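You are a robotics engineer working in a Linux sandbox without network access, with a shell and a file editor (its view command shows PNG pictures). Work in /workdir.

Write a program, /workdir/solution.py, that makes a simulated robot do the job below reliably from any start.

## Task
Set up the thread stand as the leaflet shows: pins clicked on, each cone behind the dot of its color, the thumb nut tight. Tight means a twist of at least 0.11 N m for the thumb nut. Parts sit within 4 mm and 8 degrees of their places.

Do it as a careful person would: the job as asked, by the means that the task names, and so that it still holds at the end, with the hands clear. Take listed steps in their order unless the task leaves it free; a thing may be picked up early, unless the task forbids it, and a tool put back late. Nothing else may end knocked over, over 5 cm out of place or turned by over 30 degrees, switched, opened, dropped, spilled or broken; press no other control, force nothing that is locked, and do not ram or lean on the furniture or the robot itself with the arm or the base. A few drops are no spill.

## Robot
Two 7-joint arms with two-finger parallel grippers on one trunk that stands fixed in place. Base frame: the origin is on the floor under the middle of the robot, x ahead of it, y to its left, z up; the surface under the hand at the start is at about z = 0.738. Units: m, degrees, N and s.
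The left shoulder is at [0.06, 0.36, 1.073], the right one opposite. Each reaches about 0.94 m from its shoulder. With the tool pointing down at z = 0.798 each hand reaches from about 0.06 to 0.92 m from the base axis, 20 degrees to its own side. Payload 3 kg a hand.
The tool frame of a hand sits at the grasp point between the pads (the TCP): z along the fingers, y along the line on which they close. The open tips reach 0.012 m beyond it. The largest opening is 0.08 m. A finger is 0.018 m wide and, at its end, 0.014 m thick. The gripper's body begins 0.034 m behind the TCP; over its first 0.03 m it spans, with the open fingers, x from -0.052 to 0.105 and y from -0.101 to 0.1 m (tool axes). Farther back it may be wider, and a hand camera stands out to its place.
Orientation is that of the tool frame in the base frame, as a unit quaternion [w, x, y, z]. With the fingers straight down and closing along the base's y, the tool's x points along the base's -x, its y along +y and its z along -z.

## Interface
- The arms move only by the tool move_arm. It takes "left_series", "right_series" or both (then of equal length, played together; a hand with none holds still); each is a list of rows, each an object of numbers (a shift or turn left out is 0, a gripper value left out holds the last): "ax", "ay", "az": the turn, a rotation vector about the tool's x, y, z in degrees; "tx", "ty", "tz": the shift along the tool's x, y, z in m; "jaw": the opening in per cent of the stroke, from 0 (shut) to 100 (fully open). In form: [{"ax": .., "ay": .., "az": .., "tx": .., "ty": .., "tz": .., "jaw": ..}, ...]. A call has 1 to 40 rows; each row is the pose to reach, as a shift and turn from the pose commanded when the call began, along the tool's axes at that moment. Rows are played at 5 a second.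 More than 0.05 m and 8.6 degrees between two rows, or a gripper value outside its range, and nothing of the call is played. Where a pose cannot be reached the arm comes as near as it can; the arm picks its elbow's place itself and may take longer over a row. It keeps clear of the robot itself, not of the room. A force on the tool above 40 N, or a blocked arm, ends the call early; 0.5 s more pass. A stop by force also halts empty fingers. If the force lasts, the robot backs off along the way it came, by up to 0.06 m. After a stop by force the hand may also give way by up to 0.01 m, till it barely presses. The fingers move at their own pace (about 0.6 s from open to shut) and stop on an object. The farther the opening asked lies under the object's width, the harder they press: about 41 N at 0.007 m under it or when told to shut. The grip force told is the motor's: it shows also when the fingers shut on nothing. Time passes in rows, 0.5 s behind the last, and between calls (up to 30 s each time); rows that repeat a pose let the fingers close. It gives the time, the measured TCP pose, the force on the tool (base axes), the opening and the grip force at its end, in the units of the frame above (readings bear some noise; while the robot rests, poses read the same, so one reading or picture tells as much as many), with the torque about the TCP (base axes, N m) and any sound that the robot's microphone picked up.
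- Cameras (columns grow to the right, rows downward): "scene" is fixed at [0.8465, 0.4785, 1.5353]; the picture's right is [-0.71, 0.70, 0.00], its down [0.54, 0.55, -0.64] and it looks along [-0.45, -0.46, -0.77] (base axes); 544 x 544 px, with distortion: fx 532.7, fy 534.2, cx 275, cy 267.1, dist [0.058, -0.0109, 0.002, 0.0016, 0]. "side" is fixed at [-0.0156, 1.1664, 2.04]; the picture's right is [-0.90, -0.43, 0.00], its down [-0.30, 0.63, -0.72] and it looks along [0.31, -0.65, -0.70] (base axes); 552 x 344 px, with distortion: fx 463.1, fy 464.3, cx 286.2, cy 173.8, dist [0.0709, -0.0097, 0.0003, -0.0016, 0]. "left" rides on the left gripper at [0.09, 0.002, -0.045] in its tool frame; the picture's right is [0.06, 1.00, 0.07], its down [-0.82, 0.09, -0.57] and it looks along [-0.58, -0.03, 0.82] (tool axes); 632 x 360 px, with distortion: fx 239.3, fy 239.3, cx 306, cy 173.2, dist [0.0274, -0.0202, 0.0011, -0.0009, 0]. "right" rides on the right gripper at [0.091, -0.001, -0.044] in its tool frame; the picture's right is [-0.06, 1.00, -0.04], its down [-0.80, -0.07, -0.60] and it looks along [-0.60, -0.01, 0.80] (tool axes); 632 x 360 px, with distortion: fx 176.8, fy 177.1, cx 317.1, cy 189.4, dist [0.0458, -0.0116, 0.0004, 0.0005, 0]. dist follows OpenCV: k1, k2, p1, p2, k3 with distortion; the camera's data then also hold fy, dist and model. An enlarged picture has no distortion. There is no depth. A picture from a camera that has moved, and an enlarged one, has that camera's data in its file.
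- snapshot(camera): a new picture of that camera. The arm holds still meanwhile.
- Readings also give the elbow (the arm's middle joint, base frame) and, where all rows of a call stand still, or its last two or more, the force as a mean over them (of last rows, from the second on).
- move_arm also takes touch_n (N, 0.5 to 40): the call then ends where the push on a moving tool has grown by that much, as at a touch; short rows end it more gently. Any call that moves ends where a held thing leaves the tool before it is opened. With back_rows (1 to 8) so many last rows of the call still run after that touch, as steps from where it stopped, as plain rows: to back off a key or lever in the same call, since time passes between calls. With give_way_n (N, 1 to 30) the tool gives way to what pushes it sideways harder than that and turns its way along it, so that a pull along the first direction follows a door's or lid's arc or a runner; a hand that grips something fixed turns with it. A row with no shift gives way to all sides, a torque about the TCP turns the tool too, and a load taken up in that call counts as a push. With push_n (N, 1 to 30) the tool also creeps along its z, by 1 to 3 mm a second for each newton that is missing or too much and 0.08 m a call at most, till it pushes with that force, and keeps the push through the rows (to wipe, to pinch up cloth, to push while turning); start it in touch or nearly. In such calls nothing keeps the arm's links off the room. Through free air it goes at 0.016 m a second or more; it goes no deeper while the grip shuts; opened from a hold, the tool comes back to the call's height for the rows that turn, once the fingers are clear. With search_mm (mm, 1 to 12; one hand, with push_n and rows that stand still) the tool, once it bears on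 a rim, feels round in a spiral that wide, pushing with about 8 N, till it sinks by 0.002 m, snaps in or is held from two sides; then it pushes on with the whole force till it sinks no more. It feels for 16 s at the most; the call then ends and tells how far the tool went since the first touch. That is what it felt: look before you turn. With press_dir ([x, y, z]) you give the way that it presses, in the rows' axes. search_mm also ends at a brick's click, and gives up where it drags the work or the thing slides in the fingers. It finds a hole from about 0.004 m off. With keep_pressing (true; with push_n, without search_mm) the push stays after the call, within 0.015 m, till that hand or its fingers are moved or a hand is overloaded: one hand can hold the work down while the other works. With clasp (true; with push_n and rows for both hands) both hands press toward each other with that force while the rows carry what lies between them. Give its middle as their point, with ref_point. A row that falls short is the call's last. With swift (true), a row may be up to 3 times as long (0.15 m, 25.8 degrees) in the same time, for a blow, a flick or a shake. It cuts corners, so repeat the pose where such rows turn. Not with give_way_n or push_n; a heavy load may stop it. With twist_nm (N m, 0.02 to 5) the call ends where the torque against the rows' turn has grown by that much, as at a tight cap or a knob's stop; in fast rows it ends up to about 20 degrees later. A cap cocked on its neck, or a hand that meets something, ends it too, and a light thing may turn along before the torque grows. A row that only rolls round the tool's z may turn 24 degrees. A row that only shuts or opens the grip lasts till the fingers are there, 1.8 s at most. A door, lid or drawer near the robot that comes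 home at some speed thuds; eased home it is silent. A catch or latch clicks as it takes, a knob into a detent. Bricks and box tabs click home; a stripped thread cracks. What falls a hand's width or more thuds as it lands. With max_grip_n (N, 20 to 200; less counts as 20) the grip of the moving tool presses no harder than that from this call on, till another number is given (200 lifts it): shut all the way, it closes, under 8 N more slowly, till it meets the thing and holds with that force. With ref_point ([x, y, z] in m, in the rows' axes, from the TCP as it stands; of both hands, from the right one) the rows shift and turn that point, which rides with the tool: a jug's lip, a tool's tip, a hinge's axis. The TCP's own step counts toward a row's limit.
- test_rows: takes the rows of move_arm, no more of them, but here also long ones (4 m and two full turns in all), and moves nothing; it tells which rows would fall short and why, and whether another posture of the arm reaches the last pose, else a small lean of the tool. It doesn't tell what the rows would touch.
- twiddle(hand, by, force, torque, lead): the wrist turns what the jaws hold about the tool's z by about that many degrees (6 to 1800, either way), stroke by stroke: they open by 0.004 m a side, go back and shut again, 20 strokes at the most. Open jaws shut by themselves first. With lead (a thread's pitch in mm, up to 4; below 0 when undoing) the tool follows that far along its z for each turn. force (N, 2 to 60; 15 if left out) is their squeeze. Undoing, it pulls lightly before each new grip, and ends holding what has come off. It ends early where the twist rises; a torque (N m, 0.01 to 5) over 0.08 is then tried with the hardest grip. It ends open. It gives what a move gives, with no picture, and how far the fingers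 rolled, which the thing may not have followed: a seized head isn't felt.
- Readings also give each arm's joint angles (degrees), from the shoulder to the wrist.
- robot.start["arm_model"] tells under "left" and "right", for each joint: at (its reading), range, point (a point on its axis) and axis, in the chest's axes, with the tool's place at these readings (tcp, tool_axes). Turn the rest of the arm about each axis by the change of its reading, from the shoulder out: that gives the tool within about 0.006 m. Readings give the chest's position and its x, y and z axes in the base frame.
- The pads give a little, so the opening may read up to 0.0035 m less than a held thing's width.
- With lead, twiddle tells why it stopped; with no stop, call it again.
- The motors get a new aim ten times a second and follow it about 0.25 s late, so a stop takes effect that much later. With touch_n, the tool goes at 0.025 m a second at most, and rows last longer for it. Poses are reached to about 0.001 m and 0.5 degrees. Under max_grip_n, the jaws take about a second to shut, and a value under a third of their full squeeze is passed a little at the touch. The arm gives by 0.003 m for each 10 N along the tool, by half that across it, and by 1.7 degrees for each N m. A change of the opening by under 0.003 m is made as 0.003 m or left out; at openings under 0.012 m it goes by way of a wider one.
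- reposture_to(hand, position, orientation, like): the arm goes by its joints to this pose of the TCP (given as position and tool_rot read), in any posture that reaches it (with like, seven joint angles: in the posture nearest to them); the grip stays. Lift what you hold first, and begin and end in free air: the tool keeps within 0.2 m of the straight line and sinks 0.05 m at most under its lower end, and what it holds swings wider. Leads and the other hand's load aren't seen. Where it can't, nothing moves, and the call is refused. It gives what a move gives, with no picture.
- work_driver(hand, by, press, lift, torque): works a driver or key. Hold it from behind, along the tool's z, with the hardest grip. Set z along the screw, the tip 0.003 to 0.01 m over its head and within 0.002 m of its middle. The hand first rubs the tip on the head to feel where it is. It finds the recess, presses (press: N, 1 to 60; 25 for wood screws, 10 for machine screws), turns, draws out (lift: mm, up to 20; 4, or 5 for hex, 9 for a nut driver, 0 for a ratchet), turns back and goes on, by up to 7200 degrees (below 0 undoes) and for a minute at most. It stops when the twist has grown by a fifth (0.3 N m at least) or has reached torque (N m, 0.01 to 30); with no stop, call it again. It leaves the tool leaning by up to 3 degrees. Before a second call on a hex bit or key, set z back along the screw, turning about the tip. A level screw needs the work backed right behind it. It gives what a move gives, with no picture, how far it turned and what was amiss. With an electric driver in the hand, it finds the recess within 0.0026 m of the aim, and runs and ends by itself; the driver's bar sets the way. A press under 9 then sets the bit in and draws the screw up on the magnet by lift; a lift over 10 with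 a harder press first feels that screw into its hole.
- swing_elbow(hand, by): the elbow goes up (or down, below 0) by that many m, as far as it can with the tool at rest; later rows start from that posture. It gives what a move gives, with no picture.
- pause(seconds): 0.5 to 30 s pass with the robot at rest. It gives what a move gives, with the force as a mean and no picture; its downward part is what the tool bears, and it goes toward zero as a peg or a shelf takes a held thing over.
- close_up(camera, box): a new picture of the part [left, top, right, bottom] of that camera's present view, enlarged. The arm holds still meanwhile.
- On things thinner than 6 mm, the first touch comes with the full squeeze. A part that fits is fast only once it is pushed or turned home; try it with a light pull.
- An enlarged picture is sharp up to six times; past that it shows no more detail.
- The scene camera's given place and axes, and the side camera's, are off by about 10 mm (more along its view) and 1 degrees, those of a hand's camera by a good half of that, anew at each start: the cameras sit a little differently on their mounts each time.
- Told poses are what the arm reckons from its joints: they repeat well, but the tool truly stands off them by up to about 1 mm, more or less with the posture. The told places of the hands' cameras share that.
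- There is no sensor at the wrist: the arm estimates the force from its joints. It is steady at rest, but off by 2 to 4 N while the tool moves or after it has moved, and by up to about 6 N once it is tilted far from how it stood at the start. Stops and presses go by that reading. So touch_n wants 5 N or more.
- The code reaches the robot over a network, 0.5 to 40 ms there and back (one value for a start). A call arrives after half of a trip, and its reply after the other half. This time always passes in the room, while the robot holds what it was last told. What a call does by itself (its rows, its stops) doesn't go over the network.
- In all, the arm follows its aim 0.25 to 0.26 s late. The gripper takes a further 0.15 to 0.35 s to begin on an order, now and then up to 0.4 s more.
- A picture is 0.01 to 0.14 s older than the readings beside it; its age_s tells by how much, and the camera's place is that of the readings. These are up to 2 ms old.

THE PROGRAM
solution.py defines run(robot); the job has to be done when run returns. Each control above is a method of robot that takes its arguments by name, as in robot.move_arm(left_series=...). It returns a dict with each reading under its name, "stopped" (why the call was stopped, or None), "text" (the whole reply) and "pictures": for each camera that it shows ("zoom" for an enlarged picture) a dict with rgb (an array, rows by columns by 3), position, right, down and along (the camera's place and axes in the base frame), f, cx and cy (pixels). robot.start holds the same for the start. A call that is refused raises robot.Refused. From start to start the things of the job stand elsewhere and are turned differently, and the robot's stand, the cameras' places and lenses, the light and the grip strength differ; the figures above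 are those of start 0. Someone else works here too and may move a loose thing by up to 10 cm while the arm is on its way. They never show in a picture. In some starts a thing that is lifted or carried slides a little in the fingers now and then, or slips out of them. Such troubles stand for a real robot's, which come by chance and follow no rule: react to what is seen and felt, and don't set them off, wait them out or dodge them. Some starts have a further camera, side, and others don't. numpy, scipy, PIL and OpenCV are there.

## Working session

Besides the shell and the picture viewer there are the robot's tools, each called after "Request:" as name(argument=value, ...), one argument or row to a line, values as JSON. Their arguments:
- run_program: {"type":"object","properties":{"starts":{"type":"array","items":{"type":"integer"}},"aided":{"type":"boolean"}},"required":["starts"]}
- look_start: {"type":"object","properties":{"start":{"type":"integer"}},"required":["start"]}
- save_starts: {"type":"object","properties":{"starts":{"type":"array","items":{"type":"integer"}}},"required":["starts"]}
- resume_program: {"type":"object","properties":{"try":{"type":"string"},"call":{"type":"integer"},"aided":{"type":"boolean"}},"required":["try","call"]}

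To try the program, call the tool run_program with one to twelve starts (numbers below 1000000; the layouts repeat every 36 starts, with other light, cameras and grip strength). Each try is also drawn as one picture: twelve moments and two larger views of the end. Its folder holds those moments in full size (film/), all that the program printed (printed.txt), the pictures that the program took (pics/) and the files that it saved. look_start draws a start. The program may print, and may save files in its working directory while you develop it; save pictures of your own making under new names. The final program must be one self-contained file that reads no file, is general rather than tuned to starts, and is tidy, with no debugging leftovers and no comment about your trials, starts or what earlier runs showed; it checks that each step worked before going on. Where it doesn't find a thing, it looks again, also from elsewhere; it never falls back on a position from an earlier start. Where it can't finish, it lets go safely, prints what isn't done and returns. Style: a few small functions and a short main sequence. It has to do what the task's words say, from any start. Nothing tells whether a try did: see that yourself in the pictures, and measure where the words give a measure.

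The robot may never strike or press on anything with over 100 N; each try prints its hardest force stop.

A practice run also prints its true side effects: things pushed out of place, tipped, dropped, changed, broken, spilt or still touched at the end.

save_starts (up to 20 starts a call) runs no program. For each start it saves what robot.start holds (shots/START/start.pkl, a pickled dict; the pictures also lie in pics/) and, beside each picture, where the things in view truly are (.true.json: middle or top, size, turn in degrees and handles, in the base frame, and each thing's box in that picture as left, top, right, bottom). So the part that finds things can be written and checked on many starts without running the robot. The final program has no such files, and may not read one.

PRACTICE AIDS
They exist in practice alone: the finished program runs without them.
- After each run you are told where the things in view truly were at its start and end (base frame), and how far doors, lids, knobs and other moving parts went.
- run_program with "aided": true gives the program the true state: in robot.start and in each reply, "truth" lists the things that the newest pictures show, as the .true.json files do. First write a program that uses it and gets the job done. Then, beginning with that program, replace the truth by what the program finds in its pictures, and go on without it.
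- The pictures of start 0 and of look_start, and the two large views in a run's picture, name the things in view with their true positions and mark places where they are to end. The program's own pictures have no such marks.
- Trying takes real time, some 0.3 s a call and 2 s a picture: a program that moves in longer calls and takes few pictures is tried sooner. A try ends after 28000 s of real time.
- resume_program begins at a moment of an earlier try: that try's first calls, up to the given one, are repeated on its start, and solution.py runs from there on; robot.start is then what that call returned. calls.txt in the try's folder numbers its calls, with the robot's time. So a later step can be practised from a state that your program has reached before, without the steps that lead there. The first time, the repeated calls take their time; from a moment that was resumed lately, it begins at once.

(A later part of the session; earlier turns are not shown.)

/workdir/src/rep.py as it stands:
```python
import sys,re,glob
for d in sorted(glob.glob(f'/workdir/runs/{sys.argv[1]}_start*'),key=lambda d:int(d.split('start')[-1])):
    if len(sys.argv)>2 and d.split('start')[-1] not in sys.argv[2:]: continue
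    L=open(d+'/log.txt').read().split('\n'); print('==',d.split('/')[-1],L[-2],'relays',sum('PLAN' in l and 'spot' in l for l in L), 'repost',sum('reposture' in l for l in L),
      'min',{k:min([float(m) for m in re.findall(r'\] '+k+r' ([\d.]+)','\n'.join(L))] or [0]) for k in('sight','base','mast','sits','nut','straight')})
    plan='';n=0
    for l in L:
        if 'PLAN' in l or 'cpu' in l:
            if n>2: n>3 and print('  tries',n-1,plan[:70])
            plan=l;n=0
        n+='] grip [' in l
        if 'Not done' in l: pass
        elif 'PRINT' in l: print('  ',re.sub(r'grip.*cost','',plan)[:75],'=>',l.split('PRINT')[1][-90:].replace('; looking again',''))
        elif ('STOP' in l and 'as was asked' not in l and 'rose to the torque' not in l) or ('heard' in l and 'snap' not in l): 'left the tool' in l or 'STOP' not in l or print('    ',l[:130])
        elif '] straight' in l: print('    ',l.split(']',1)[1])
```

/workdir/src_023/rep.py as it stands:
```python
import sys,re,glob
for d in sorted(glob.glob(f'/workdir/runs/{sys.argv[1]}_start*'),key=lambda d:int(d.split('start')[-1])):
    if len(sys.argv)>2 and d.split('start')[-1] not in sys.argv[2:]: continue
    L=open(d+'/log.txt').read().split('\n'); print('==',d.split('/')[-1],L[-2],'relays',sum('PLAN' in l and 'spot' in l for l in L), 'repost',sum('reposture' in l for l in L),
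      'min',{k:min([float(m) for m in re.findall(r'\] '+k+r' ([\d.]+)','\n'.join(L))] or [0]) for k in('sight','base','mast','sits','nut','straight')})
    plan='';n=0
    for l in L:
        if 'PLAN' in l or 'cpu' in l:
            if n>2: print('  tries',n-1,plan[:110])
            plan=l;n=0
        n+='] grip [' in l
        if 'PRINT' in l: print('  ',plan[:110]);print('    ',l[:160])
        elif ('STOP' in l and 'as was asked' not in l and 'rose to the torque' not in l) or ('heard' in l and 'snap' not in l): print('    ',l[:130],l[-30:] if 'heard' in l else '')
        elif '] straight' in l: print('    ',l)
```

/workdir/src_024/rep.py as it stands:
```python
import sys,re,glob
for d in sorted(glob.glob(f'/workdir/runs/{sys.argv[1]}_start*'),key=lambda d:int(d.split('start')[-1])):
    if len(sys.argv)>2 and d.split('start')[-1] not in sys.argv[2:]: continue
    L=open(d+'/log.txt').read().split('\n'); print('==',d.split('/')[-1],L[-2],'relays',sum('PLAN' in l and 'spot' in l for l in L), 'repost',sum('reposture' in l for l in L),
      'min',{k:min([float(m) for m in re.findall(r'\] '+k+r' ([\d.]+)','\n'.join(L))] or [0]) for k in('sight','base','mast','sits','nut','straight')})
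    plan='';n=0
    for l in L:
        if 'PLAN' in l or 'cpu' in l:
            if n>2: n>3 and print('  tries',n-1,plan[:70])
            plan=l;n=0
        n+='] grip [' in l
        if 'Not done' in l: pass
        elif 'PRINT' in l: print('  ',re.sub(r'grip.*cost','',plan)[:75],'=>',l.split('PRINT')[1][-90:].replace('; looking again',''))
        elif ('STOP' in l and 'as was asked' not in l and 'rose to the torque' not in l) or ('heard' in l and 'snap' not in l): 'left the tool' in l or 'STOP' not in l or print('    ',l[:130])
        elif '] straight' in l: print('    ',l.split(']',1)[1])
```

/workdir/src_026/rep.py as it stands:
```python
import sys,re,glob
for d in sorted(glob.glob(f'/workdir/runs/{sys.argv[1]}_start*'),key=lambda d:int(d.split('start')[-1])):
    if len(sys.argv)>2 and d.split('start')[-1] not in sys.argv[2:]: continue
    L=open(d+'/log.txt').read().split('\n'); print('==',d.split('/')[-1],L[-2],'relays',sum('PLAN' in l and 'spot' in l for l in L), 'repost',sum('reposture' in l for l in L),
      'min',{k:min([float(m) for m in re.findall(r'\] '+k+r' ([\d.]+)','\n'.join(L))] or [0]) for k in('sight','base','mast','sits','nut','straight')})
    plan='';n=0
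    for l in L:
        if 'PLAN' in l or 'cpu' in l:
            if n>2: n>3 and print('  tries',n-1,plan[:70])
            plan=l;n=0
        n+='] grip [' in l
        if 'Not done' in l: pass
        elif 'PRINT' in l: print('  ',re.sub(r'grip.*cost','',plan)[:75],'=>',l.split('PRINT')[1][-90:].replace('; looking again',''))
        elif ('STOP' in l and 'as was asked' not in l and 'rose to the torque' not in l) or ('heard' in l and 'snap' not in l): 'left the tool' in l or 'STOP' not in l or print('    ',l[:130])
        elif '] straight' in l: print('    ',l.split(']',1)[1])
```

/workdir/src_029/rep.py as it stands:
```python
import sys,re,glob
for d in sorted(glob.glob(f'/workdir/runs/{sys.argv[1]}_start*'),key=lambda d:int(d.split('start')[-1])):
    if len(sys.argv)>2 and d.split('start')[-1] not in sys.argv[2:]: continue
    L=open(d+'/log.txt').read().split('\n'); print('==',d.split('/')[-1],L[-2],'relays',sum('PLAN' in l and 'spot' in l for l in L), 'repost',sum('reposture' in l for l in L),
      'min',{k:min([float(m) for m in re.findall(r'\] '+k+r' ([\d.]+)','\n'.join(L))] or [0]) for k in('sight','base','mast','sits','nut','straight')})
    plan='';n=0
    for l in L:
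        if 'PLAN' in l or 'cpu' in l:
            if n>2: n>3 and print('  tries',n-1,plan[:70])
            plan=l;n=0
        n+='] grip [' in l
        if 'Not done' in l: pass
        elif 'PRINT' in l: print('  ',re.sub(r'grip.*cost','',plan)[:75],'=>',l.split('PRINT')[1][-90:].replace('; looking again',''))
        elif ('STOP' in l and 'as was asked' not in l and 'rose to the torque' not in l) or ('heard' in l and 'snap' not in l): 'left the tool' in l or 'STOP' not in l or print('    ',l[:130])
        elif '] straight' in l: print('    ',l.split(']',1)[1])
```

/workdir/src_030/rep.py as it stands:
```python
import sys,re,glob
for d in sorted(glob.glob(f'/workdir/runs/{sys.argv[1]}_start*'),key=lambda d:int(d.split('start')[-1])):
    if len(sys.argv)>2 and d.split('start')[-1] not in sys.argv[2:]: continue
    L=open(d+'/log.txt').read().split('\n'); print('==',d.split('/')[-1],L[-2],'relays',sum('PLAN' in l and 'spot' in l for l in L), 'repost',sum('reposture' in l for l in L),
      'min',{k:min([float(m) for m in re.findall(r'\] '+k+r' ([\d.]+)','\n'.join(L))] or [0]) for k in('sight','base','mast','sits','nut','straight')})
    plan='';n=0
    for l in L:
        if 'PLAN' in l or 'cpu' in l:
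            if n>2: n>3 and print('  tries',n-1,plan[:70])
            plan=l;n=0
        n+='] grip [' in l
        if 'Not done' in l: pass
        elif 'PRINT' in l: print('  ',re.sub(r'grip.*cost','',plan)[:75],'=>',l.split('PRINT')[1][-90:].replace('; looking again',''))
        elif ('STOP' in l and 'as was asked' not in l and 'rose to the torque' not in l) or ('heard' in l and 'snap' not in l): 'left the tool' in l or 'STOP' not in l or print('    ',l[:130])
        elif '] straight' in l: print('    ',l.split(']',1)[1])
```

Request:
run_program(
  starts=[272,273,274,275,276,277,278,279,280,298,302,307],
)

```text
start 272: the program ran to its end; ended at 1374 s after 777 calls; force stops 0; side effects: none; picture: runs/035_start272/film.png
truly, at the start (base frame, m): thread stand base middle [0.697, 0.008, 0.775], turned -110.0 degrees; cone holder middle [0.582, -0.371, 0.771], turned 142.0 degrees; red thread cone middle [0.849, 0.22, 0.793], turned -88.0 degrees; cone holder middle [0.374, -0.099, 0.771], turned -154.0 degrees; blue thread cone middle [0.787, 0.286, 0.793], turned 52.0 degrees; cone holder middle [0.569, -0.114, 0.774], turned 6.0 degrees; yellow thread cone middle [0.771, 0.183, 0.793], turned -126.0 degrees; cone holder middle [0.657, -0.332, 0.771], turned -180.0 degrees; black thread cone middle [0.856, 0.156, 0.793], turned -166.0 degrees; lower mast middle [0.649, -0.244, 0.811], turned 45.0 degrees; upper mast middle [0.602, -0.309, 0.819], turned 135.0 degrees; thread guide bar middle [0.772, -0.067, 0.768], turned 69.0 degrees; spool pin middle [0.649, 0.204, 0.764], turned 23.0 degrees; spool pin middle [0.602, 0.128, 0.764], turned -49.0 degrees; spool pin middle [0.529, 0.038, 0.764], turned 106.0 degrees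; spool pin middle [0.461, -0.067, 0.764], turned -131.0 degrees
truly, at the end (base frame, m): thread stand base middle [0.697, 0.008, 0.775], turned -110.0 degrees; red thread cone middle [0.714, 0.109, 0.828], turned 106.0 degrees; cone holder middle [0.691, 0.045, 0.805], turned -96.0 degrees; blue thread cone middle [0.69, 0.045, 0.828], turned 144.0 degrees; cone holder middle [0.669, -0.017, 0.805], turned -42.0 degrees; yellow thread cone middle [0.668, -0.017, 0.829], turned 129.0 degrees; cone holder middle [0.714, 0.108, 0.805], turned 76.0 degrees; black thread cone middle [0.647, -0.077, 0.828], turned 132.0 degrees; lower mast middle [0.739, -0.007, 0.83], turned 69.0 degrees; upper mast middle [0.739, -0.007, 0.928], turned 72.0 degrees; thread guide bar middle [0.739, -0.007, 0.975], turned 68.0 degrees; spool pin middle [0.669, -0.017, 0.813], turned -180.0 degrees; spool pin middle [0.647, -0.079, 0.813], turned -109.0 degrees; spool pin middle [0.692, 0.045, 0.813], turned 115.0 degrees; spool pin middle [0.714, 0.107, 0.813], turned 84.0 degrees; thumb nut middle [0.739, -0.007, 0.988], turned 53.0 degrees
the cone did not come up; looking again
the right hand was stopped on its way, or lost its load; looking again

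start 273: the program ran to its end; ended at 1229 s after 694 calls; force stops 0; side effects: none; picture: runs/035_start273/film.png
truly, at the start (base frame, m): thread stand base middle [0.686, -0.047, 0.775], turned 57.0 degrees; cone holder middle [0.54, -0.292, 0.774], turned 179.0 degrees; red thread cone middle [0.835, 0.291, 0.793], turned 32.0 degrees; cone holder middle [0.416, -0.141, 0.774], turned -105.0 degrees; blue thread cone middle [0.809, 0.163, 0.793], turned 145.0 degrees; cone holder middle [0.53, -0.091, 0.774], turned 71.0 degrees; yellow thread cone middle [0.884, 0.212, 0.793], turned -24.0 degrees; cone holder middle [0.43, -0.216, 0.774], turned -21.0 degrees; black thread cone middle [0.889, 0.117, 0.793], turned -84.0 degrees; lower mast middle [0.672, -0.257, 0.811], turned 62.0 degrees; upper mast middle [0.622, -0.32, 0.819], turned 132.0 degrees; thread guide bar middle [0.8, -0.085, 0.768], turned 56.0 degrees; spool pin middle [0.704, 0.174, 0.764], turned 136.0 degrees; spool pin middle [0.642, 0.117, 0.795], turned 62.0 degrees; spool pin middle [0.624, 0.055, 0.764], turned -2.0 degrees; spool pin middle [0.555, -0.034, 0.795], turned -123.0 degrees
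truly, at the end (base frame, m): thread stand base middle [0.686, -0.047, 0.775], turned 57.0 degrees; cone holder middle [0.647, -0.14, 0.805], turned 6.0 degrees; red thread cone middle [0.648, -0.14, 0.829], turned 50.0 degrees; cone holder middle [0.72, -0.03, 0.805], turned 60.0 degrees; blue thread cone middle [0.683, -0.085, 0.828], turned 146.0 degrees; cone holder middle [0.683, -0.084, 0.805], turned -112.0 degrees; yellow thread cone middle [0.721, -0.03, 0.829], turned -99.0 degrees; cone holder middle [0.756, 0.026, 0.805], turned 141.0 degrees; black thread cone middle [0.756, 0.027, 0.829], turned -159.0 degrees; lower mast middle [0.65, -0.023, 0.83], turned 55.0 degrees; upper mast middle [0.65, -0.024, 0.928], turned -123.0 degrees; thread guide bar middle [0.65, -0.024, 0.975], turned 54.0 degrees; spool pin middle [0.756, 0.026, 0.813], turned 35.0 degrees; spool pin middle [0.72, -0.03, 0.814], turned 27.0 degrees; spool pin middle [0.683, -0.085, 0.813], turned 161.0 degrees; spool pin middle [0.647, -0.14, 0.813], turned -137.0 degrees
the pin did not come up; looking again

start 274: the program ran to its end; ended at 2231 s after 1439 calls; force stops 0; side effects: none; picture: runs/035_start274/film.png
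truly, at the start (base frame, m): thread stand base middle [0.682, 0.095, 0.768], turned -132.0 degrees; cone holder middle [0.475, 0.015, 0.767], turned -114.0 degrees; red thread cone middle [0.895, 0.315, 0.786], turned 100.0 degrees; cone holder middle [0.349, -0.021, 0.767], turned -92.0 degrees; blue thread cone middle [0.893, 0.185, 0.786], turned 17.0 degrees; cone holder middle [0.583, -0.239, 0.765], turned -33.0 degrees; yellow thread cone middle [0.789, 0.283, 0.786], turned -98.0 degrees; cone holder middle [0.407, -0.077, 0.767], turned -103.0 degrees; black thread cone middle [0.838, 0.371, 0.786], turned 155.0 degrees; lower mast middle [0.607, -0.142, 0.804], turned -135.0 degrees; upper mast middle [0.55, -0.199, 0.812], turned -145.0 degrees; thread guide bar middle [0.777, 0.01, 0.761], turned 40.0 degrees; spool pin middle [0.715, 0.332, 0.757], turned 25.0 degrees; spool pin middle [0.669, 0.281, 0.757], turned 19.0 degrees; spool pin middle [0.538, 0.163, 0.788], turned -48.0 degrees; spool pin middle [0.511, 0.125, 0.788], turned 14.0 degrees
truly, at the end (base frame, m): thread stand base middle [0.682, 0.095, 0.768], turned -132.0 degrees; cone holder middle [0.601, 0.033, 0.798], turned 34.0 degrees; red thread cone middle [0.734, 0.18, 0.821], turned 139.0 degrees; cone holder middle [0.646, 0.082, 0.798], turned 121.0 degrees; blue thread cone middle [0.691, 0.131, 0.822], turned -59.0 degrees; cone holder middle [0.691, 0.131, 0.798], turned -138.0 degrees; yellow thread cone middle [0.645, 0.082, 0.821], turned -112.0 degrees; cone holder middle [0.735, 0.18, 0.798], turned 119.0 degrees; black thread cone middle [0.601, 0.033, 0.822], turned 5.0 degrees; lower mast middle [0.714, 0.065, 0.823], turned -129.0 degrees; upper mast middle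 [0.714, 0.065, 0.921], turned 139.0 degrees; thread guide bar middle [0.714, 0.065, 0.968], turned 46.0 degrees; spool pin middle [0.691, 0.131, 0.806], turned 116.0 degrees; spool pin middle [0.735, 0.18, 0.806], turned 93.0 degrees; spool pin middle [0.602, 0.033, 0.806], turned 101.0 degrees; spool pin middle [0.646, 0.082, 0.806], turned 177.0 degrees
the left hand was stopped on its way, or lost its load; looking again
the left hand was stopped on its way, or lost its load; looking again
the cone did not come up; looking again
the right hand was stopped on its way, or lost its load; looking again
the next upper mast cannot be found or reached; looking again

start 275: the program ran to its end; ended at 1197 s after 619 calls; force stops 0; side effects: none; picture: runs/035_start275/film.png
truly, at the start (base frame, m): thread stand base middle [0.585, -0.04, 0.759], turned -91.0 degrees; cone holder middle [0.585, -0.392, 0.758], turned -16.0 degrees; red thread cone middle [0.559, 0.149, 0.777], turned -99.0 degrees; cone holder middle [0.428, -0.303, 0.758], turned -80.0 degrees; blue thread cone middle [0.689, 0.108, 0.777], turned 178.0 degrees; cone holder middle [0.384, -0.208, 0.758], turned -125.0 degrees; yellow thread cone middle [0.658, 0.222, 0.777], turned 37.0 degrees; cone holder middle [0.399, -0.35, 0.758], turned -10.0 degrees; black thread cone middle [0.556, 0.259, 0.777], turned -5.0 degrees; lower mast middle [0.663, -0.302, 0.795], turned -2.0 degrees; upper mast middle [0.647, -0.38, 0.803], turned 78.0 degrees; thread guide bar middle [0.713, -0.087, 0.752], turned -102.0 degrees; spool pin middle [0.489, 0.126, 0.748], turned 3.0 degrees; spool pin middle [0.463, 0.027, 0.748], turned -122.0 degrees; spool pin middle [0.435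, -0.053, 0.779], turned -151.0 degrees; spool pin middle [0.44, -0.151, 0.748], turned -120.0 degrees
truly, at the end (base frame, m): thread stand base middle [0.585, -0.04, 0.759], turned -91.0 degrees; cone holder middle [0.568, -0.007, 0.789], turned -46.0 degrees; red thread cone middle [0.569, 0.059, 0.812], turned -24.0 degrees; cone holder middle [0.565, -0.139, 0.789], turned -125.0 degrees; blue thread cone middle [0.567, -0.008, 0.812], turned 28.0 degrees; cone holder middle [0.569, 0.06, 0.789], turned 85.0 degrees; yellow thread cone middle [0.566, -0.073, 0.812], turned 67.0 degrees; cone holder middle [0.566, -0.073, 0.789], turned -10.0 degrees; black thread cone middle [0.565, -0.138, 0.812], turned 100.0 degrees; lower mast middle [0.629, -0.041, 0.814], turned -3.0 degrees; upper mast middle [0.629, -0.041, 0.912], turned 91.0 degrees; thread guide bar middle [0.629, -0.041, 0.959], turned -93.0 degrees; spool pin middle [0.567, -0.072, 0.797], turned -18.0 degrees; spool pin middle [0.569, 0.059, 0.797], turned 58.0 degrees; spool pin middle [0.568, -0.006, 0.797], turned -150.0 degrees; spool pin middle [0.565, -0.138, 0.797], turned -77.0 degrees

start 276: the program ran to its end; ended at 1210 s after 650 calls; force stops 0; side effects: none; picture: runs/035_start276/film.png
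truly, at the start (base frame, m): thread stand base middle [0.51, 0.035, 0.776], turned -88.0 degrees; cone holder middle [0.452, -0.249, 0.775], turned 92.0 degrees; red thread cone middle [0.578, 0.245, 0.795], turned -77.0 degrees; cone holder middle [0.337, -0.171, 0.773], turned -148.0 degrees; blue thread cone middle [0.496, 0.359, 0.795], turned 21.0 degrees; cone holder middle [0.375, -0.255, 0.775], turned -135.0 degrees; yellow thread cone middle [0.377, 0.344, 0.795], turned 49.0 degrees; cone holder middle [0.575, -0.26, 0.775], turned 77.0 degrees; black thread cone middle [0.473, 0.27, 0.795], turned 32.0 degrees; lower mast middle [0.647, -0.241, 0.812], turned 178.0 degrees; upper mast middle [0.643, -0.161, 0.82], turned 83.0 degrees; thread guide bar middle [0.643, 0.04, 0.769], turned 87.0 degrees; spool pin middle [0.372, 0.246, 0.766], turned 93.0 degrees; spool pin middle [0.383, 0.104, 0.766], turned -44.0 degrees; spool pin middle [0.401, 0.042, 0.766], turned 6.0 degrees; spool pin middle [0.406, -0.084, 0.796], turned 44.0 degrees
truly, at the end (base frame, m): thread stand base middle [0.51, 0.035, 0.776], turned -88.0 degrees; cone holder middle [0.495, -0.065, 0.806], turned 92.0 degrees; red thread cone middle [0.489, 0.131, 0.831], turned -108.0 degrees; cone holder middle [0.489, 0.132, 0.808], turned -134.0 degrees; blue thread cone middle [0.492, 0.066, 0.83], turned 5.0 degrees; cone holder middle [0.492, 0.067, 0.807], turned 31.0 degrees; yellow thread cone middle [0.492, 0.0, 0.83], turned 110.0 degrees; cone holder middle [0.493, 0.001, 0.807], turned 168.0 degrees; black thread cone middle [0.495, -0.066, 0.83], turned 61.0 degrees; lower mast middle [0.554, 0.036, 0.831], turned -89.0 degrees; upper mast middle [0.554, 0.036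, 0.929], turned -176.0 degrees; thread guide bar middle [0.554, 0.036, 0.976], turned 90.0 degrees; spool pin middle [0.491, 0.067, 0.815], turned 9.0 degrees; spool pin middle [0.495, -0.065, 0.815], turned -91.0 degrees; spool pin middle [0.489, 0.133, 0.816], turned 13.0 degrees; spool pin middle [0.493, 0.001, 0.815], turned 28.0 degrees

start 277: the program ran to its end; ended at 1374 s after 752 calls; force stops 0; side effects: none; picture: runs/035_start277/film.png
truly, at the start (base frame, m): thread stand base middle [0.713, 0.127, 0.759], turned -128.0 degrees; cone holder middle [0.469, -0.051, 0.758], turned 101.0 degrees; red thread cone middle [0.917, 0.358, 0.778], turned -23.0 degrees; cone holder middle [0.51, -0.148, 0.758], turned 53.0 degrees; blue thread cone middle [0.823, 0.413, 0.778], turned -116.0 degrees; cone holder middle [0.587, -0.041, 0.758], turned 162.0 degrees; yellow thread cone middle [0.801, 0.28, 0.778], turned -126.0 degrees; cone holder middle [0.615, -0.087, 0.758], turned 108.0 degrees; black thread cone middle [0.891, 0.266, 0.778], turned 47.0 degrees; lower mast middle [0.663, -0.132, 0.795], turned 150.0 degrees; upper mast middle [0.613, -0.194, 0.803], turned -45.0 degrees; thread guide bar middle [0.816, 0.048, 0.752], turned 47.0 degrees; spool pin middle [0.702, 0.287, 0.749], turned 155.0 degrees; spool pin middle [0.654, 0.256, 0.749], turned 143.0 degrees; spool pin middle [0.58, 0.127, 0.749], turned -44.0 degrees; spool pin middle [0.537, 0.088, 0.749], turned 129.0 degrees
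truly, at the end (base frame, m): thread stand base middle [0.713, 0.127, 0.759], turned -128.0 degrees; cone holder middle [0.76, 0.216, 0.789], turned -50.0 degrees; red thread cone middle [0.761, 0.215, 0.813], turned -127.0 degrees; cone holder middle [0.638, 0.061, 0.79], turned -157.0 degrees; blue thread cone middle [0.718, 0.163, 0.813], turned 124.0 degrees; cone holder middle [0.719, 0.164, 0.789], turned 178.0 degrees; yellow thread cone middle [0.679, 0.112, 0.813], turned -142.0 degrees; cone holder middle [0.678, 0.112, 0.789], turned -177.0 degrees; black thread cone middle [0.639, 0.061, 0.813], turned 77.0 degrees; lower mast middle [0.748, 0.1, 0.814], turned -131.0 degrees; upper mast middle [0.748, 0.1, 0.912], turned -36.0 degrees; thread guide bar middle [0.748, 0.1, 0.959], turned 49.0 degrees; spool pin middle [0.72, 0.164, 0.798], turned 131.0 degrees; spool pin middle [0.679, 0.112, 0.797], turned 114.0 degrees; spool pin middle [0.761, 0.216, 0.798], turned 127.0 degrees; spool pin middle [0.638, 0.06, 0.798], turned -68.0 degrees
the pin has been moved; looking again
the holder has been moved; looking again

start 278: the program ran to its end; ended at 1140 s after 607 calls; force stops 0; side effects: none; picture: runs/035_start278/film.png
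truly, at the start (base frame, m): thread stand base middle [0.684, 0.111, 0.76], turned -127.0 degrees; cone holder middle [0.56, -0.216, 0.759], turned 132.0 degrees; red thread cone middle [0.764, 0.373, 0.779], turned 85.0 degrees; cone holder middle [0.442, 0.082, 0.756], turned -11.0 degrees; blue thread cone middle [0.744, 0.312, 0.779], turned 172.0 degrees; cone holder middle [0.52, -0.195, 0.759], turned 99.0 degrees; yellow thread cone middle [0.845, 0.37, 0.779], turned -84.0 degrees; cone holder middle [0.393, -0.076, 0.759], turned -171.0 degrees; black thread cone middle [0.874, 0.227, 0.779], turned 81.0 degrees; lower mast middle [0.658, -0.149, 0.796], turned -123.0 degrees; upper mast middle [0.614, -0.216, 0.804], turned 57.0 degrees; thread guide bar middle [0.787, 0.042, 0.753], turned 43.0 degrees; spool pin middle [0.61, 0.268, 0.749], turned 144.0 degrees; spool pin middle [0.606, 0.185, 0.78], turned 13.0 degrees; spool pin middle [0.545, 0.148, 0.749], turned -113.0 degrees; spool pin middle [0.473, 0.014, 0.749], turned -76.0 degrees
truly, at the end (base frame, m): thread stand base middle [0.685, 0.111, 0.76], turned -127.0 degrees; cone holder middle [0.73, 0.2, 0.79], turned 72.0 degrees; red thread cone middle [0.73, 0.199, 0.814], turned 151.0 degrees; cone holder middle [0.65, 0.095, 0.79], turned -59.0 degrees; blue thread cone middle [0.69, 0.148, 0.814], turned 127.0 degrees; cone holder middle [0.61, 0.043, 0.791], turned -155.0 degrees; yellow thread cone middle [0.65, 0.096, 0.814], turned -38.0 degrees; cone holder middle [0.69, 0.148, 0.79], turned 38.0 degrees; black thread cone middle [0.611, 0.044, 0.814], turned 126.0 degrees; lower mast middle [0.719, 0.084, 0.815], turned -130.0 degrees; upper mast middle [0.719, 0.084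, 0.913], turned 142.0 degrees; thread guide bar middle [0.72, 0.084, 0.96], turned 51.0 degrees; spool pin middle [0.65, 0.095, 0.798], turned 97.0 degrees; spool pin middle [0.61, 0.043, 0.799], turned 144.0 degrees; spool pin middle [0.73, 0.2, 0.798], turned 115.0 degrees; spool pin middle [0.69, 0.148, 0.798], turned 113.0 degrees

start 279: the program ran to its end; ended at 1242 s after 646 calls; force stops 0; side effects: none; picture: runs/035_start279/film.png
truly, at the start (base frame, m): thread stand base middle [0.607, -0.012, 0.766], turned -54.0 degrees; cone holder middle [0.505, -0.149, 0.762], turned -30.0 degrees; red thread cone middle [0.435, 0.173, 0.785], turned 52.0 degrees; cone holder middle [0.688, -0.217, 0.765], turned -147.0 degrees; blue thread cone middle [0.542, 0.243, 0.785], turned 10.0 degrees; cone holder middle [0.926, -0.185, 0.765], turned -123.0 degrees; yellow thread cone middle [0.355, 0.186, 0.785], turned 97.0 degrees; cone holder middle [0.719, -0.319, 0.765], turned -16.0 degrees; black thread cone middle [0.429, 0.258, 0.785], turned -54.0 degrees; lower mast middle [0.844, -0.089, 0.802], turned 137.0 degrees; upper mast middle [0.892, -0.153, 0.81], turned 127.0 degrees; thread guide bar middle [0.724, 0.071, 0.759], turned 122.0 degrees; spool pin middle [0.399, 0.062, 0.755], turned 161.0 degrees; spool pin middle [0.509, -0.066, 0.755], turned 6.0 degrees; spool pin middle [0.516, -0.104, 0.786], turned -34.0 degrees; spool pin middle [0.601, -0.155, 0.786], turned 155.0 degrees
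truly, at the end (base frame, m): thread stand base middle [0.607, -0.012, 0.766], turned -54.0 degrees; cone holder middle [0.535, 0.058, 0.797], turned 69.0 degrees; red thread cone middle [0.535, 0.057, 0.82], turned -68.0 degrees; cone holder middle [0.573, 0.004, 0.796], turned -118.0 degrees; blue thread cone middle [0.573, 0.004, 0.82], turned -5.0 degrees; cone holder middle [0.651, -0.102, 0.796], turned 177.0 degrees; yellow thread cone middle [0.613, -0.049, 0.82], turned 172.0 degrees; cone holder middle [0.612, -0.049, 0.796], turned 28.0 degrees; black thread cone middle [0.65, -0.102, 0.82], turned -85.0 degrees; lower mast middle [0.643, 0.014, 0.821], turned -57.0 degrees; upper mast middle [0.643, 0.014, 0.919], turned -143.0 degrees; thread guide bar middle [0.643, 0.014, 0.966], turned 124.0 degrees; spool pin middle [0.534, 0.058, 0.805], turned 70.0 degrees; spool pin middle [0.651, -0.102, 0.804], turned -40.0 degrees; spool pin middle [0.612, -0.049, 0.804], turned -166.0 degrees; spool pin middle [0.573, 0.004, 0.804], turned 14.0 degrees

start 280: the program ran to its end; ended at 1181 s after 617 calls; force stops 0; side effects: none; picture: runs/035_start280/film.png
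truly, at the start (base frame, m): thread stand base middle [0.655, -0.11, 0.768], turned -130.0 degrees; cone holder middle [0.376, -0.213, 0.767], turned 81.0 degrees; red thread cone middle [0.865, -0.007, 0.787], turned 34.0 degrees; cone holder middle [0.342, -0.113, 0.765], turned -115.0 degrees; blue thread cone middle [0.863, 0.09, 0.787], turned -108.0 degrees; cone holder middle [0.605, -0.316, 0.767], turned 65.0 degrees; yellow thread cone middle [0.808, 0.15, 0.787], turned -23.0 degrees; cone holder middle [0.324, -0.225, 0.767], turned 83.0 degrees; black thread cone middle [0.762, 0.047, 0.787], turned -57.0 degrees; lower mast middle [0.496, -0.383, 0.804], turned -40.0 degrees; upper mast middle [0.557, -0.332, 0.812], turned 120.0 degrees; thread guide bar middle [0.725, -0.182, 0.761], turned -136.0 degrees; spool pin middle [0.691, 0.107, 0.758], turned 3.0 degrees; spool pin middle [0.583, 0.029, 0.788], turned -88.0 degrees; spool pin middle [0.555, -0.021, 0.758], turned -147.0 degrees; spool pin middle [0.472, -0.052, 0.788], turned -133.0 degrees
truly, at the end (base frame, m): thread stand base middle [0.655, -0.111, 0.768], turned -130.0 degrees; cone holder middle [0.705, -0.023, 0.799], turned 80.0 degrees; red thread cone middle [0.706, -0.025, 0.822], turned -71.0 degrees; cone holder middle [0.578, -0.175, 0.798], turned -82.0 degrees; blue thread cone middle [0.662, -0.075, 0.822], turned 177.0 degrees; cone holder middle [0.62, -0.124, 0.798], turned -40.0 degrees; yellow thread cone middle [0.621, -0.124, 0.822], turned -144.0 degrees; cone holder middle [0.662, -0.074, 0.798], turned 83.0 degrees; black thread cone middle [0.578, -0.176, 0.822], turned -57.0 degrees; lower mast middle [0.688, -0.139, 0.823], turned -42.0 degrees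; upper mast middle [0.688, -0.139, 0.921], turned -129.0 degrees; thread guide bar middle [0.688, -0.139, 0.968], turned 49.0 degrees; spool pin middle [0.62, -0.125, 0.807], turned -56.0 degrees; spool pin middle [0.705, -0.023, 0.807], turned -99.0 degrees; spool pin middle [0.578, -0.175, 0.807], turned 94.0 degrees; spool pin middle [0.662, -0.074, 0.807], turned 73.0 degrees

start 298: the program ran to its end; ended at 1212 s after 671 calls; force stops 0; side effects: none; picture: runs/035_start298/film.png
truly, at the start (base frame, m): thread stand base middle [0.518, 0.298, 0.769], turned -108.0 degrees; cone holder middle [0.338, 0.091, 0.768], turned -11.0 degrees; red thread cone middle [0.613, 0.507, 0.788], turned -141.0 degrees; cone holder middle [0.319, 0.023, 0.768], turned -5.0 degrees; blue thread cone middle [0.503, 0.556, 0.788], turned -58.0 degrees; cone holder middle [0.497, 0.005, 0.768], turned -35.0 degrees; yellow thread cone middle [0.559, 0.633, 0.788], turned 24.0 degrees; cone holder middle [0.398, 0.326, 0.768], turned 8.0 degrees; black thread cone middle [0.478, 0.614, 0.788], turned -50.0 degrees; lower mast middle [0.612, 0.087, 0.805], turned 83.0 degrees; upper mast middle [0.603, 0.008, 0.813], turned 83.0 degrees; thread guide bar middle [0.646, 0.327, 0.762], turned -107.0 degrees; spool pin middle [0.403, 0.469, 0.758], turned -126.0 degrees; spool pin middle [0.391, 0.395, 0.789], turned -10.0 degrees; spool pin middle [0.361, 0.258, 0.758], turned -145.0 degrees; spool pin middle [0.356, 0.163, 0.758], turned -176.0 degrees
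truly, at the end (base frame, m): thread stand base middle [0.518, 0.298, 0.769], turned -108.0 degrees; cone holder middle [0.491, 0.272, 0.799], turned -29.0 degrees; red thread cone middle [0.53, 0.398, 0.823], turned -95.0 degrees; cone holder middle [0.511, 0.335, 0.799], turned 26.0 degrees; blue thread cone middle [0.511, 0.335, 0.823], turned -103.0 degrees; cone holder middle [0.53, 0.398, 0.799], turned 55.0 degrees; yellow thread cone middle [0.491, 0.271, 0.823], turned 99.0 degrees; cone holder middle [0.471, 0.209, 0.799], turned -23.0 degrees; black thread cone middle [0.471, 0.209, 0.823], turned -95.0 degrees; lower mast middle [0.56, 0.284, 0.824], turned 70.0 degrees; upper mast middle [0.56, 0.284, 0.922], turned -15.0 degrees; thread guide bar middle [0.56, 0.284, 0.969], turned -110.0 degrees; spool pin middle [0.491, 0.272, 0.807], turned -26.0 degrees; spool pin middle [0.531, 0.397, 0.807], turned -25.0 degrees; spool pin middle [0.511, 0.335, 0.807], turned -152.0 degrees; spool pin middle [0.471, 0.209, 0.807], turned -170.0 degrees
the pin slipped out of the fingers; looking again

start 302: the program ran to its end; ended at 1296 s after 708 calls; force stops 0; side effects: none; picture: runs/035_start302/film.png
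truly, at the start (base frame, m): thread stand base middle [0.41, 0.058, 0.77], turned -103.0 degrees; cone holder middle [0.354, -0.147, 0.769], turned 161.0 degrees; red thread cone middle [0.484, 0.23, 0.789], turned 115.0 degrees; cone holder middle [0.34, -0.306, 0.769], turned -162.0 degrees; blue thread cone middle [0.433, 0.35, 0.789], turned 177.0 degrees; cone holder middle [0.484, -0.148, 0.769], turned -123.0 degrees; yellow thread cone middle [0.375, 0.252, 0.789], turned -167.0 degrees; cone holder middle [0.408, -0.184, 0.769], turned 19.0 degrees; black thread cone middle [0.346, 0.311, 0.789], turned 77.0 degrees; lower mast middle [0.563, -0.178, 0.806], turned -98.0 degrees; upper mast middle [0.566, -0.258, 0.814], turned -95.0 degrees; thread guide bar middle [0.56, 0.042, 0.763], turned -88.0 degrees; spool pin middle [0.291, 0.207, 0.759], turned 38.0 degrees; spool pin middle [0.301, 0.106, 0.759], turned -89.0 degrees; spool pin middle [0.284, 0.042, 0.759], turned 108.0 degrees; spool pin middle [0.304, -0.11, 0.759], turned 37.0 degrees
truly, at the end (base frame, m): thread stand base middle [0.41, 0.058, 0.77], turned -103.0 degrees; cone holder middle [0.371, -0.034, 0.8], turned -140.0 degrees; red thread cone middle [0.415, 0.159, 0.824], turned 25.0 degrees; cone holder middle [0.414, 0.159, 0.8], turned 48.0 degrees; blue thread cone middle [0.402, 0.094, 0.824], turned 57.0 degrees; cone holder middle [0.386, 0.03, 0.8], turned 57.0 degrees; yellow thread cone middle [0.386, 0.03, 0.824], turned 134.0 degrees; cone holder middle [0.401, 0.094, 0.801], turned 33.0 degrees; black thread cone middle [0.371, -0.034, 0.824], turned -57.0 degrees; lower mast middle [0.453, 0.048, 0.825], turned 166.0 degrees; upper mast middle [0.453, 0.048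, 0.923], turned -100.0 degrees; thread guide bar middle [0.453, 0.048, 0.97], turned -105.0 degrees; spool pin middle [0.371, -0.035, 0.808], turned -16.0 degrees; spool pin middle [0.401, 0.094, 0.809], turned -18.0 degrees; spool pin middle [0.386, 0.03, 0.809], turned -11.0 degrees; spool pin middle [0.415, 0.159, 0.809], turned -28.0 degrees
the pin did not come up; looking again

start 307: the program ran to its end; ended at 1094 s after 622 calls; force stops 0; side effects: none; picture: runs/035_start307/film.png
truly, at the start (base frame, m): thread stand base middle [0.591, 0.372, 0.773], turned -99.0 degrees; cone holder middle [0.669, 0.229, 0.772], turned 83.0 degrees; red thread cone middle [0.699, 0.584, 0.792], turned 90.0 degrees; cone holder middle [0.399, 0.136, 0.772], turned -160.0 degrees; blue thread cone middle [0.531, 0.72, 0.792], turned -41.0 degrees; cone holder middle [0.508, 0.16, 0.772], turned -139.0 degrees; yellow thread cone middle [0.62, 0.665, 0.792], turned 96.0 degrees; cone holder middle [0.499, 0.092, 0.772], turned -6.0 degrees; black thread cone middle [0.572, 0.586, 0.792], turned 136.0 degrees; lower mast middle [0.657, 0.077, 0.809], turned 162.0 degrees; upper mast middle [0.669, 0.156, 0.817], turned -108.0 degrees; thread guide bar middle [0.706, 0.373, 0.766], turned -99.0 degrees; spool pin middle [0.477, 0.564, 0.763], turned -107.0 degrees; spool pin middle [0.453, 0.476, 0.763], turned -100.0 degrees; spool pin middle [0.447, 0.43, 0.763], turned 25.0 degrees; spool pin middle [0.418, 0.297, 0.762], turned 144.0 degrees
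truly, at the end (base frame, m): thread stand base middle [0.589, 0.371, 0.773], turned -99.0 degrees; cone holder middle [0.587, 0.473, 0.803], turned -171.0 degrees; red thread cone middle [0.587, 0.472, 0.827], turned -46.0 degrees; cone holder middle [0.555, 0.277, 0.804], turned -146.0 degrees; blue thread cone middle [0.577, 0.407, 0.827], turned -100.0 degrees; cone holder middle [0.577, 0.407, 0.803], turned -109.0 degrees; yellow thread cone middle [0.566, 0.342, 0.827], turned 51.0 degrees; cone holder middle [0.567, 0.342, 0.804], turned 23.0 degrees; black thread cone middle [0.555, 0.277, 0.828], turned 76.0 degrees; lower mast middle [0.632, 0.364, 0.828], turned -103.0 degrees; upper mast middle [0.633, 0.364, 0.926], turned -9.0 degrees; thread guide bar middle [0.632, 0.364, 0.973], turned -101.0 degrees; spool pin middle [0.556, 0.276, 0.812], turned 126.0 degrees; spool pin middle [0.566, 0.342, 0.812], turned 158.0 degrees; spool pin middle [0.577, 0.407, 0.812], turned 155.0 degrees; spool pin middle [0.587, 0.472, 0.812], turned 65.0 degrees
the cone has been moved; looking again
```

```bash
cd /workdir/src; python rep.py 035 | grep -v '^ *straight' | cut -c1-190; cat /tmp/a.txt /tmp/b.txt | grep @ | tr '\n' ';'; echo; cat ../runs/035*/log.txt | grep '\] press' | awk '{k=$3" "$5; n[k]++; if(!(k in lo)||$4<lo[k])lo[k]=$4; if(!(k in hi)||$4>hi[k])hi[k]=$4} END{for(k in n) print k,n[k],lo[k],hi[k]}' | sort -n
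```

```text
== 035_start272 [1374|c777|v274] cpu 179 relays 2 repost 0 min {'sight': 0.53, 'base': 0.45, 'mast': 0, 'sits': 0.66, 'nut': 0.65, 'straight': 0.83}
   [617|c388|v137] PLAN cone [787. 286. 792.] left lean -0  3 -> [-33 -18 17] =>  the cone did not come up
   [1004|c638|v225] PLAN thumb nut [ 578. -223. 762.] right lean -0  4 -> [ 0  =>  the right hand was stopped on its way, or lost its load
== 035_start273 [1229|c694|v239] cpu 165 relays 2 repost 1 min {'sight': 0.51, 'base': 0.49, 'mast': 0, 'sits': 0.58, 'nut': 0.73, 'straight': 0.72}
   [306|c216|v87] PLAN pin [704. 173. 765.] left lean -60  10 -> [ 99 -18 0] =>  the pin did not come up
== 035_start274 [2231|c1439|v605] cpu 422 relays 3 repost 0 min {'sight': 0.6, 'base': 0.48, 'mast': 0, 'sits': 0.63, 'nut': 0.71, 'straight': 0.83}
   [308|c213|v87] PLAN pin [566. 173. 757.] left lean -60  9 -> [-33 -18 0] =>  the left hand was stopped on its way, or lost its load
   [861|c537|v192] PLAN cone [894. 314. 788.] left lean 15  4 -> [-99 -18 17] =>  the left hand was stopped on its way, or lost its load
   [1014|c641|v234] PLAN cone [892. 184. 788.] left lean -15  6 -> [-33 -18 17 =>  the cone did not come up
   [1202|c768|v282] PLAN upper mast [ 550. -199. 812.] right lean -0  4 -> [ 0 =>  the right hand was stopped on its way, or lost its load
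   [1202|c768|v282] PLAN upper mast [ 550. -199. 812.] right lean -0  4 -> [ 0 =>  the next upper mast cannot be found or reached
== 035_start275 [1197|c619|v203] cpu 154 relays 2 repost 0 min {'sight': 0.67, 'base': 0.53, 'mast': 0, 'sits': 0.72, 'nut': 0.69, 'straight': 0.78}
== 035_start276 [1210|c650|v222] cpu 161 relays 3 repost 0 min {'sight': 0.48, 'base': 0.46, 'mast': 0, 'sits': 0.63, 'nut': 0.75, 'straight': 0.72}
== 035_start277 [1374|c752|v271] cpu 238 relays 2 repost 0 min {'sight': 0.03, 'base': 0.59, 'mast': 0, 'sits': 0.66, 'nut': 0.65, 'straight': 0.78}
   [219|c160|v73] PLAN pin [538. 89. 751.] right lean -52  11 -> [ 99 -18 0] =>  the pin has been moved
   [567|c366|v142] PLAN holder [587. -40. 760.] right lean -0  4 -> [ 99 -18 1 =>  the holder has been moved
== 035_start278 [1140|c607|v203] cpu 162 relays 2 repost 1 min {'sight': 0.49, 'base': 0.42, 'mast': 0, 'sits': 0.71, 'nut': 0.7, 'straight': 0.71}
== 035_start279 [1242|c646|v212] cpu 198 relays 3 repost 1 min {'sight': 0.6, 'base': 0.54, 'mast': 0, 'sits': 0.7, 'nut': 0.71, 'straight': 0.77}
== 035_start280 [1181|c617|v203] cpu 174 relays 2 repost 0 min {'sight': 0.62, 'base': 0.53, 'mast': 0, 'sits': 0.74, 'nut': 0.74, 'straight': 0.71}
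== 035_start298 [1212|c671|v234] cpu 186 relays 1 repost 1 min {'sight': 0.57, 'base': 0.54, 'mast': 0, 'sits': 0.66, 'nut': 0.68, 'straight': 0.69}
   [272|c191|v80] PLAN pin [356. 163. 758.] right lean -52  12 -> [ 99 -18 0] =>  the pin slipped out of the fingers
== 035_start302 [1296|c708|v244] cpu 188 relays 3 repost 0 min {'sight': 0.59, 'base': 0.53, 'mast': 0, 'sits': 0.72, 'nut': 0.79, 'straight': 0.74}
   [213|c157|v73] PLAN pin [513. -44. 758.] right lean -60  9 -> [ 99 -18 0] =>  the pin did not come up
== 035_start307 [1094|c621|v222] cpu 134 relays 2 repost 1 min {'sight': 0.01, 'base': 0.39, 'mast': 0, 'sits': 0.72, 'nut': 0.64, 'straight': 0.78}
   [622|c406|v142] PLAN cone [573. 586. 791.] left lean -0  3 -> [ 99 -18 17] =>  the cone has been moved
1 uppe 0.39/0.23@[ 87 -239  -9];0 pin 0.44/0.31@[ 365 -139  -8];22 pin 0.51/0.31@[-346 -144  -6];102 uppe 0.41/0.25@[-522 -30 -12];104 thum 0.71/0.36@[ 44 264 -9];110 hold 0.47/0.29@[ 193 -131  -3];243 hold 0.46/0.42@[ 135 -128  -4];133 pin 0.45/0.28@[ 56 -67 -10] hold 0.58/0.38@[341 -76 -6] thum 0.44/0.30@[ 78 240 -9];2 hold 0.49/0.33@[343 -80 -3];9 hold 0.40/0.25@[110 297 -3];5 lowe 0.66/0.40@[-486 -71  -8];14 uppe 0.41/0.29@[ 278 -128  44];27 hold 0.42/0.31@[-343 -16  -3] uppe 0.46/0.35@[-402 -33  45];31 thum 0.71/0.39@[ 53 244 -10];35 pin 0.60/0.37@[118 270 -11];103 uppe 0.45/0.28@[-396 -95  -9];241 pin 0.49/0.34@[ 363 -158  -9];135 hold 0.48/0.33@[ 112 -129  -4];
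2 -17. 1 [660.4 [660.4
2 -23.4 1 [706.4 [706.4
2 -30.3 1 [721.3 [721.3
2 -36.3 1 [379.6 [379.6
2 -48.4 1 [612.7 [612.7
2 -6.9 1 [568.8 [568.8
2 -73. 1 [663.1 [663.1
2 -73.1 1 [495.2 [495.2
2 -76.1 1 [578.2 [578.2
2 -82.2 1 [675.1 [675.1
2 -87.6 1 [644.4 [644.4
2 104.1 1 [649.2 [649.2
2 117. 1 [715.2 [715.2
2 121.4 1 [675.5 [675.5
2 135.7 1 [499.7 [499.7
2 140.8 1 [691.3 [691.3
2 155.2 1 [422.9 [422.9
2 155.4 1 [686.7 [686.7
2 172.2 1 [713.9 [713.9
2 188.4 1 [734.7 [734.7
2 2.4 1 [494.4 [494.4
2 206.6 1 [481.7 [481.7
2 207.4 1 [726.8 [726.8
2 223.5 1 [755.8 [755.8
2 264.7 1 [500.6 [500.6
2 28.8 1 [394.9 [394.9
2 286. 1 [551.9 [551.9
2 32.4 1 [601.8 [601.8
2 329.9 1 [502.8 [502.8
2 33.4 1 [754.9 [754.9
2 347.1 1 [555.6 [555.6
2 397.7 1 [531.3 [531.3
2 4. 1 [576.5 [576.5
2 40.5 1 [611.9 [611.9
2 410.9 1 [568.5 [568.5
2 482.5 1 [593.3 [593.3
2 5. 1 [574.4 [574.4
2 52.6 1 [643.8 [643.8
2 53.6 1 [688. [688.
2 568.2 1 [ [
2 577.7 1 [ [
2 625.9 1 [ [
2 648.7 1 [ [
2 661.1 1 [ [
2 67.8 1 [574.7 [574.7
2 69.3 1 [543.7 [543.7
2 70.2 1 [501.4 [501.4
2 80.8 1 [645.4 [645.4
2 92.3 1 [409.9 [409.9
5 -42. 1 [629.8 [629.8
5 -8.9 1 [738.7 [738.7
5 101.7 1 [748.5 [748.5
5 13.9 1 [643.6 [643.6
5 284.4 1 [560.1 [560.1
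5 364.4 1 [633.4 [633.4
5 49.5 1 [452.8 [452.8
5 554.8 1 [ [
5 64.8 1 [713.8 [713.8
5 649. 1 [ [
5 688.7 1 [ [
5 83.5 1 [720.6 [720.6
8 -17.1 1 [659.9 [659.9
8 -22.9 1 [706. [706.
8 -29.9 1 [720.2 [720.2
8 -36.3 1 [379.3 [379.3
8 -48.6 1 [612.4 [612.4
8 -7.2 1 [567.2 [567.2
8 -73. 1 [495.3 [495.3
8 -73.4 1 [662.4 [662.4
8 -75.8 1 [577.7 [577.7
8 -82.1 1 [674.2 [674.2
8 -87.9 1 [643.8 [643.8
8 0 50 3.2 6.2
8 1.3 1 [493.1 [493.1
8 105. 1 [649.4 [649.4
8 117.2 1 [714.8 [714.8
8 122.3 1 [675.5 [675.5
8 136. 1 [499.4 [499.4
8 140.9 1 [690.8 [690.8
8 155. 1 [422.9 [422.9
8 155.2 1 [686.4 [686.4
8 172.4 1 [713.8 [713.8
8 188.7 1 [734.6 [734.6
8 206. 1 [481.8 [481.8
8 208.1 1 [726.5 [726.5
8 224.1 1 [755.3 [755.3
8 264.3 1 [500.7 [500.7
8 286.4 1 [552.1 [552.1
8 29.1 1 [394.5 [394.5
8 32.7 1 [601.3 [601.3
8 329.3 1 [502.2 [502.2
8 33.3 1 [755.5 [755.5
8 346.7 1 [559.5 [559.5
8 347.3 1 [555.7 [555.7
8 397.6 1 [530.3 [530.3
8 4.2 1 [576.1 [576.1
8 4.6 1 [573.3 [573.3
8 41.4 1 [610.4 [610.4
8 411. 1 [568.1 [568.1
8 482.2 1 [592.6 [592.6
8 51.9 1 [643.7 [643.7
8 54.1 1 [687.4 [687.4
8 568.6 1 [ [
8 578. 1 [ [
8 625.8 1 [ [
8 647.7 1 [ [
8 661.2 1 [ [
8 67.5 1 [574.6 [574.6
8 69.3 1 [543.5 [543.5
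8 70.3 1 [501.4 [501.4
8 80.2 1 [644.6 [644.6
8 92.1 1 [409.4 [409.4
15 -17.9 1 [660.4 [660.4
15 -23.9 1 [706.4 [706.4
15 -30.1 1 [720.3 [720.3
15 -36.8 1 [379.7 [379.7
15 -48.3 1 [612.9 [612.9
15 -6.8 1 [567.2 [567.2
15 -73. 1 [495.1 [495.1
15 -73.5 1 [663.1 [663.1
15 -76. 1 [578.1 [578.1
15 -82.3 1 [674.4 [674.4
15 -87.9 1 [644.3 [644.3
15 0 50 1.9 6.0
15 104.7 1 [649.6 [649.6
15 117.2 1 [715.7 [715.7
15 122.1 1 [675.8 [675.8
15 135.5 1 [499.7 [499.7
15 140.9 1 [691.5 [691.5
15 155.2 1 [423.5 [423.5
15 155.6 1 [686.6 [686.6
15 172.5 1 [713.8 [713.8
15 188.8 1 [735. [735.
15 2.4 1 [493.9 [493.9
15 205.9 1 [482.1 [482.1
15 208. 1 [726.9 [726.9
15 224.1 1 [756. [756.
15 265.5 1 [501.5 [501.5
15 286.6 1 [551.9 [551.9
15 29.1 1 [395.1 [395.1
15 32. 1 [601.6 [601.6
15 33.1 1 [755.8 [755.8
15 330.3 1 [502.8 [502.8
15 346.8 1 [559.3 [559.3
15 347.4 1 [555.7 [555.7
15 397.5 1 [530.8 [530.8
15 4.4 1 [576.5 [576.5
15 4.9 1 [573.6 [573.6
15 41.1 1 [611.2 [611.2
15 411.3 1 [568.3 [568.3
15 482.8 1 [593.9 [593.9
15 52.3 1 [644.5 [644.5
15 54. 1 [687.9 [687.9
15 568.3 1 [ [
15 578.6 1 [ [
15 626. 1 [ [
15 647.9 1 [ [
15 661.7 1 [ [
15 67.8 1 [575. [575.
15 69.2 1 [543.7 [543.7
15 70.1 1 [501.6 [501.6
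15 79.8 1 [645. [645.
15 92. 1 [410.2 [410.2
24 -17.5 1 [660.3 [660.3
24 -23.8 1 [706.5 [706.5
24 -30.8 1 [721.8 [721.8
24 -36.4 1 [379.8 [379.8
24 -48.3 1 [612.9 [612.9
24 -6.7 1 [569.1 [569.1
24 -72.9 1 [663.3 [663.3
24 -73.2 1 [495.3 [495.3
24 -75.8 1 [578.7 [578.7
24 -82.3 1 [675. [675.
24 -87.8 1 [644.4 [644.4
24 0 4 0.6 6.1
24 1 46 -1.7 1.6
24 104.2 1 [649.6 [649.6
24 117.3 1 [715.6 [715.6
24 121.3 1 [675.9 [675.9
24 135.5 1 [500.3 [500.3
24 141.1 1 [691.7 [691.7
24 155.2 1 [423.3 [423.3
24 155.7 1 [687.1 [687.1
24 171.9 1 [714.5 [714.5
24 188.6 1 [735.6 [735.6
24 2.8 1 [494.7 [494.7
24 206.2 1 [482.2 [482.2
24 207.5 1 [727.2 [727.2
24 223.8 1 [756. [756.
24 265.3 1 [501.6 [501.6
24 28.8 1 [395.1 [395.1
24 286.3 1 [552.3 [552.3
24 31.9 1 [602.1 [602.1
24 33.3 1 [756.3 [756.3
24 330.7 1 [503.2 [503.2
24 346.6 1 [560.1 [560.1
24 347.5 1 [556. [556.
24 397.7 1 [531.5 [531.5
24 4.4 1 [576.8 [576.8
24 40.2 1 [612.3 [612.3
24 411.1 1 [568.8 [568.8
24 483. 1 [593.8 [593.8
24 5.9 1 [574.1 [574.1
24 52.4 1 [644.2 [644.2
24 53.6 1 [687.9 [687.9
24 568.6 1 [ [
24 577.8 1 [ [
24 626.1 1 [ [
24 648.9 1 [ [
24 662.3 1 [ [
24 67.8 1 [575.3 [575.3
24 69.1 1 [544.5 [544.5
24 69.9 1 [501.7 [501.7
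24 80.4 1 [645.9 [645.9
24 92.1 1 [410.3 [410.3
30 0 2 -10.6 6.1
30 1 2 -0.0 0.4
30 206.1 1 [482.1 [482.1
30 346.8 1 [560. [560.
30 347.5 1 [556.5 [556.5
30 6.1 1 [574.3 [574.3
```

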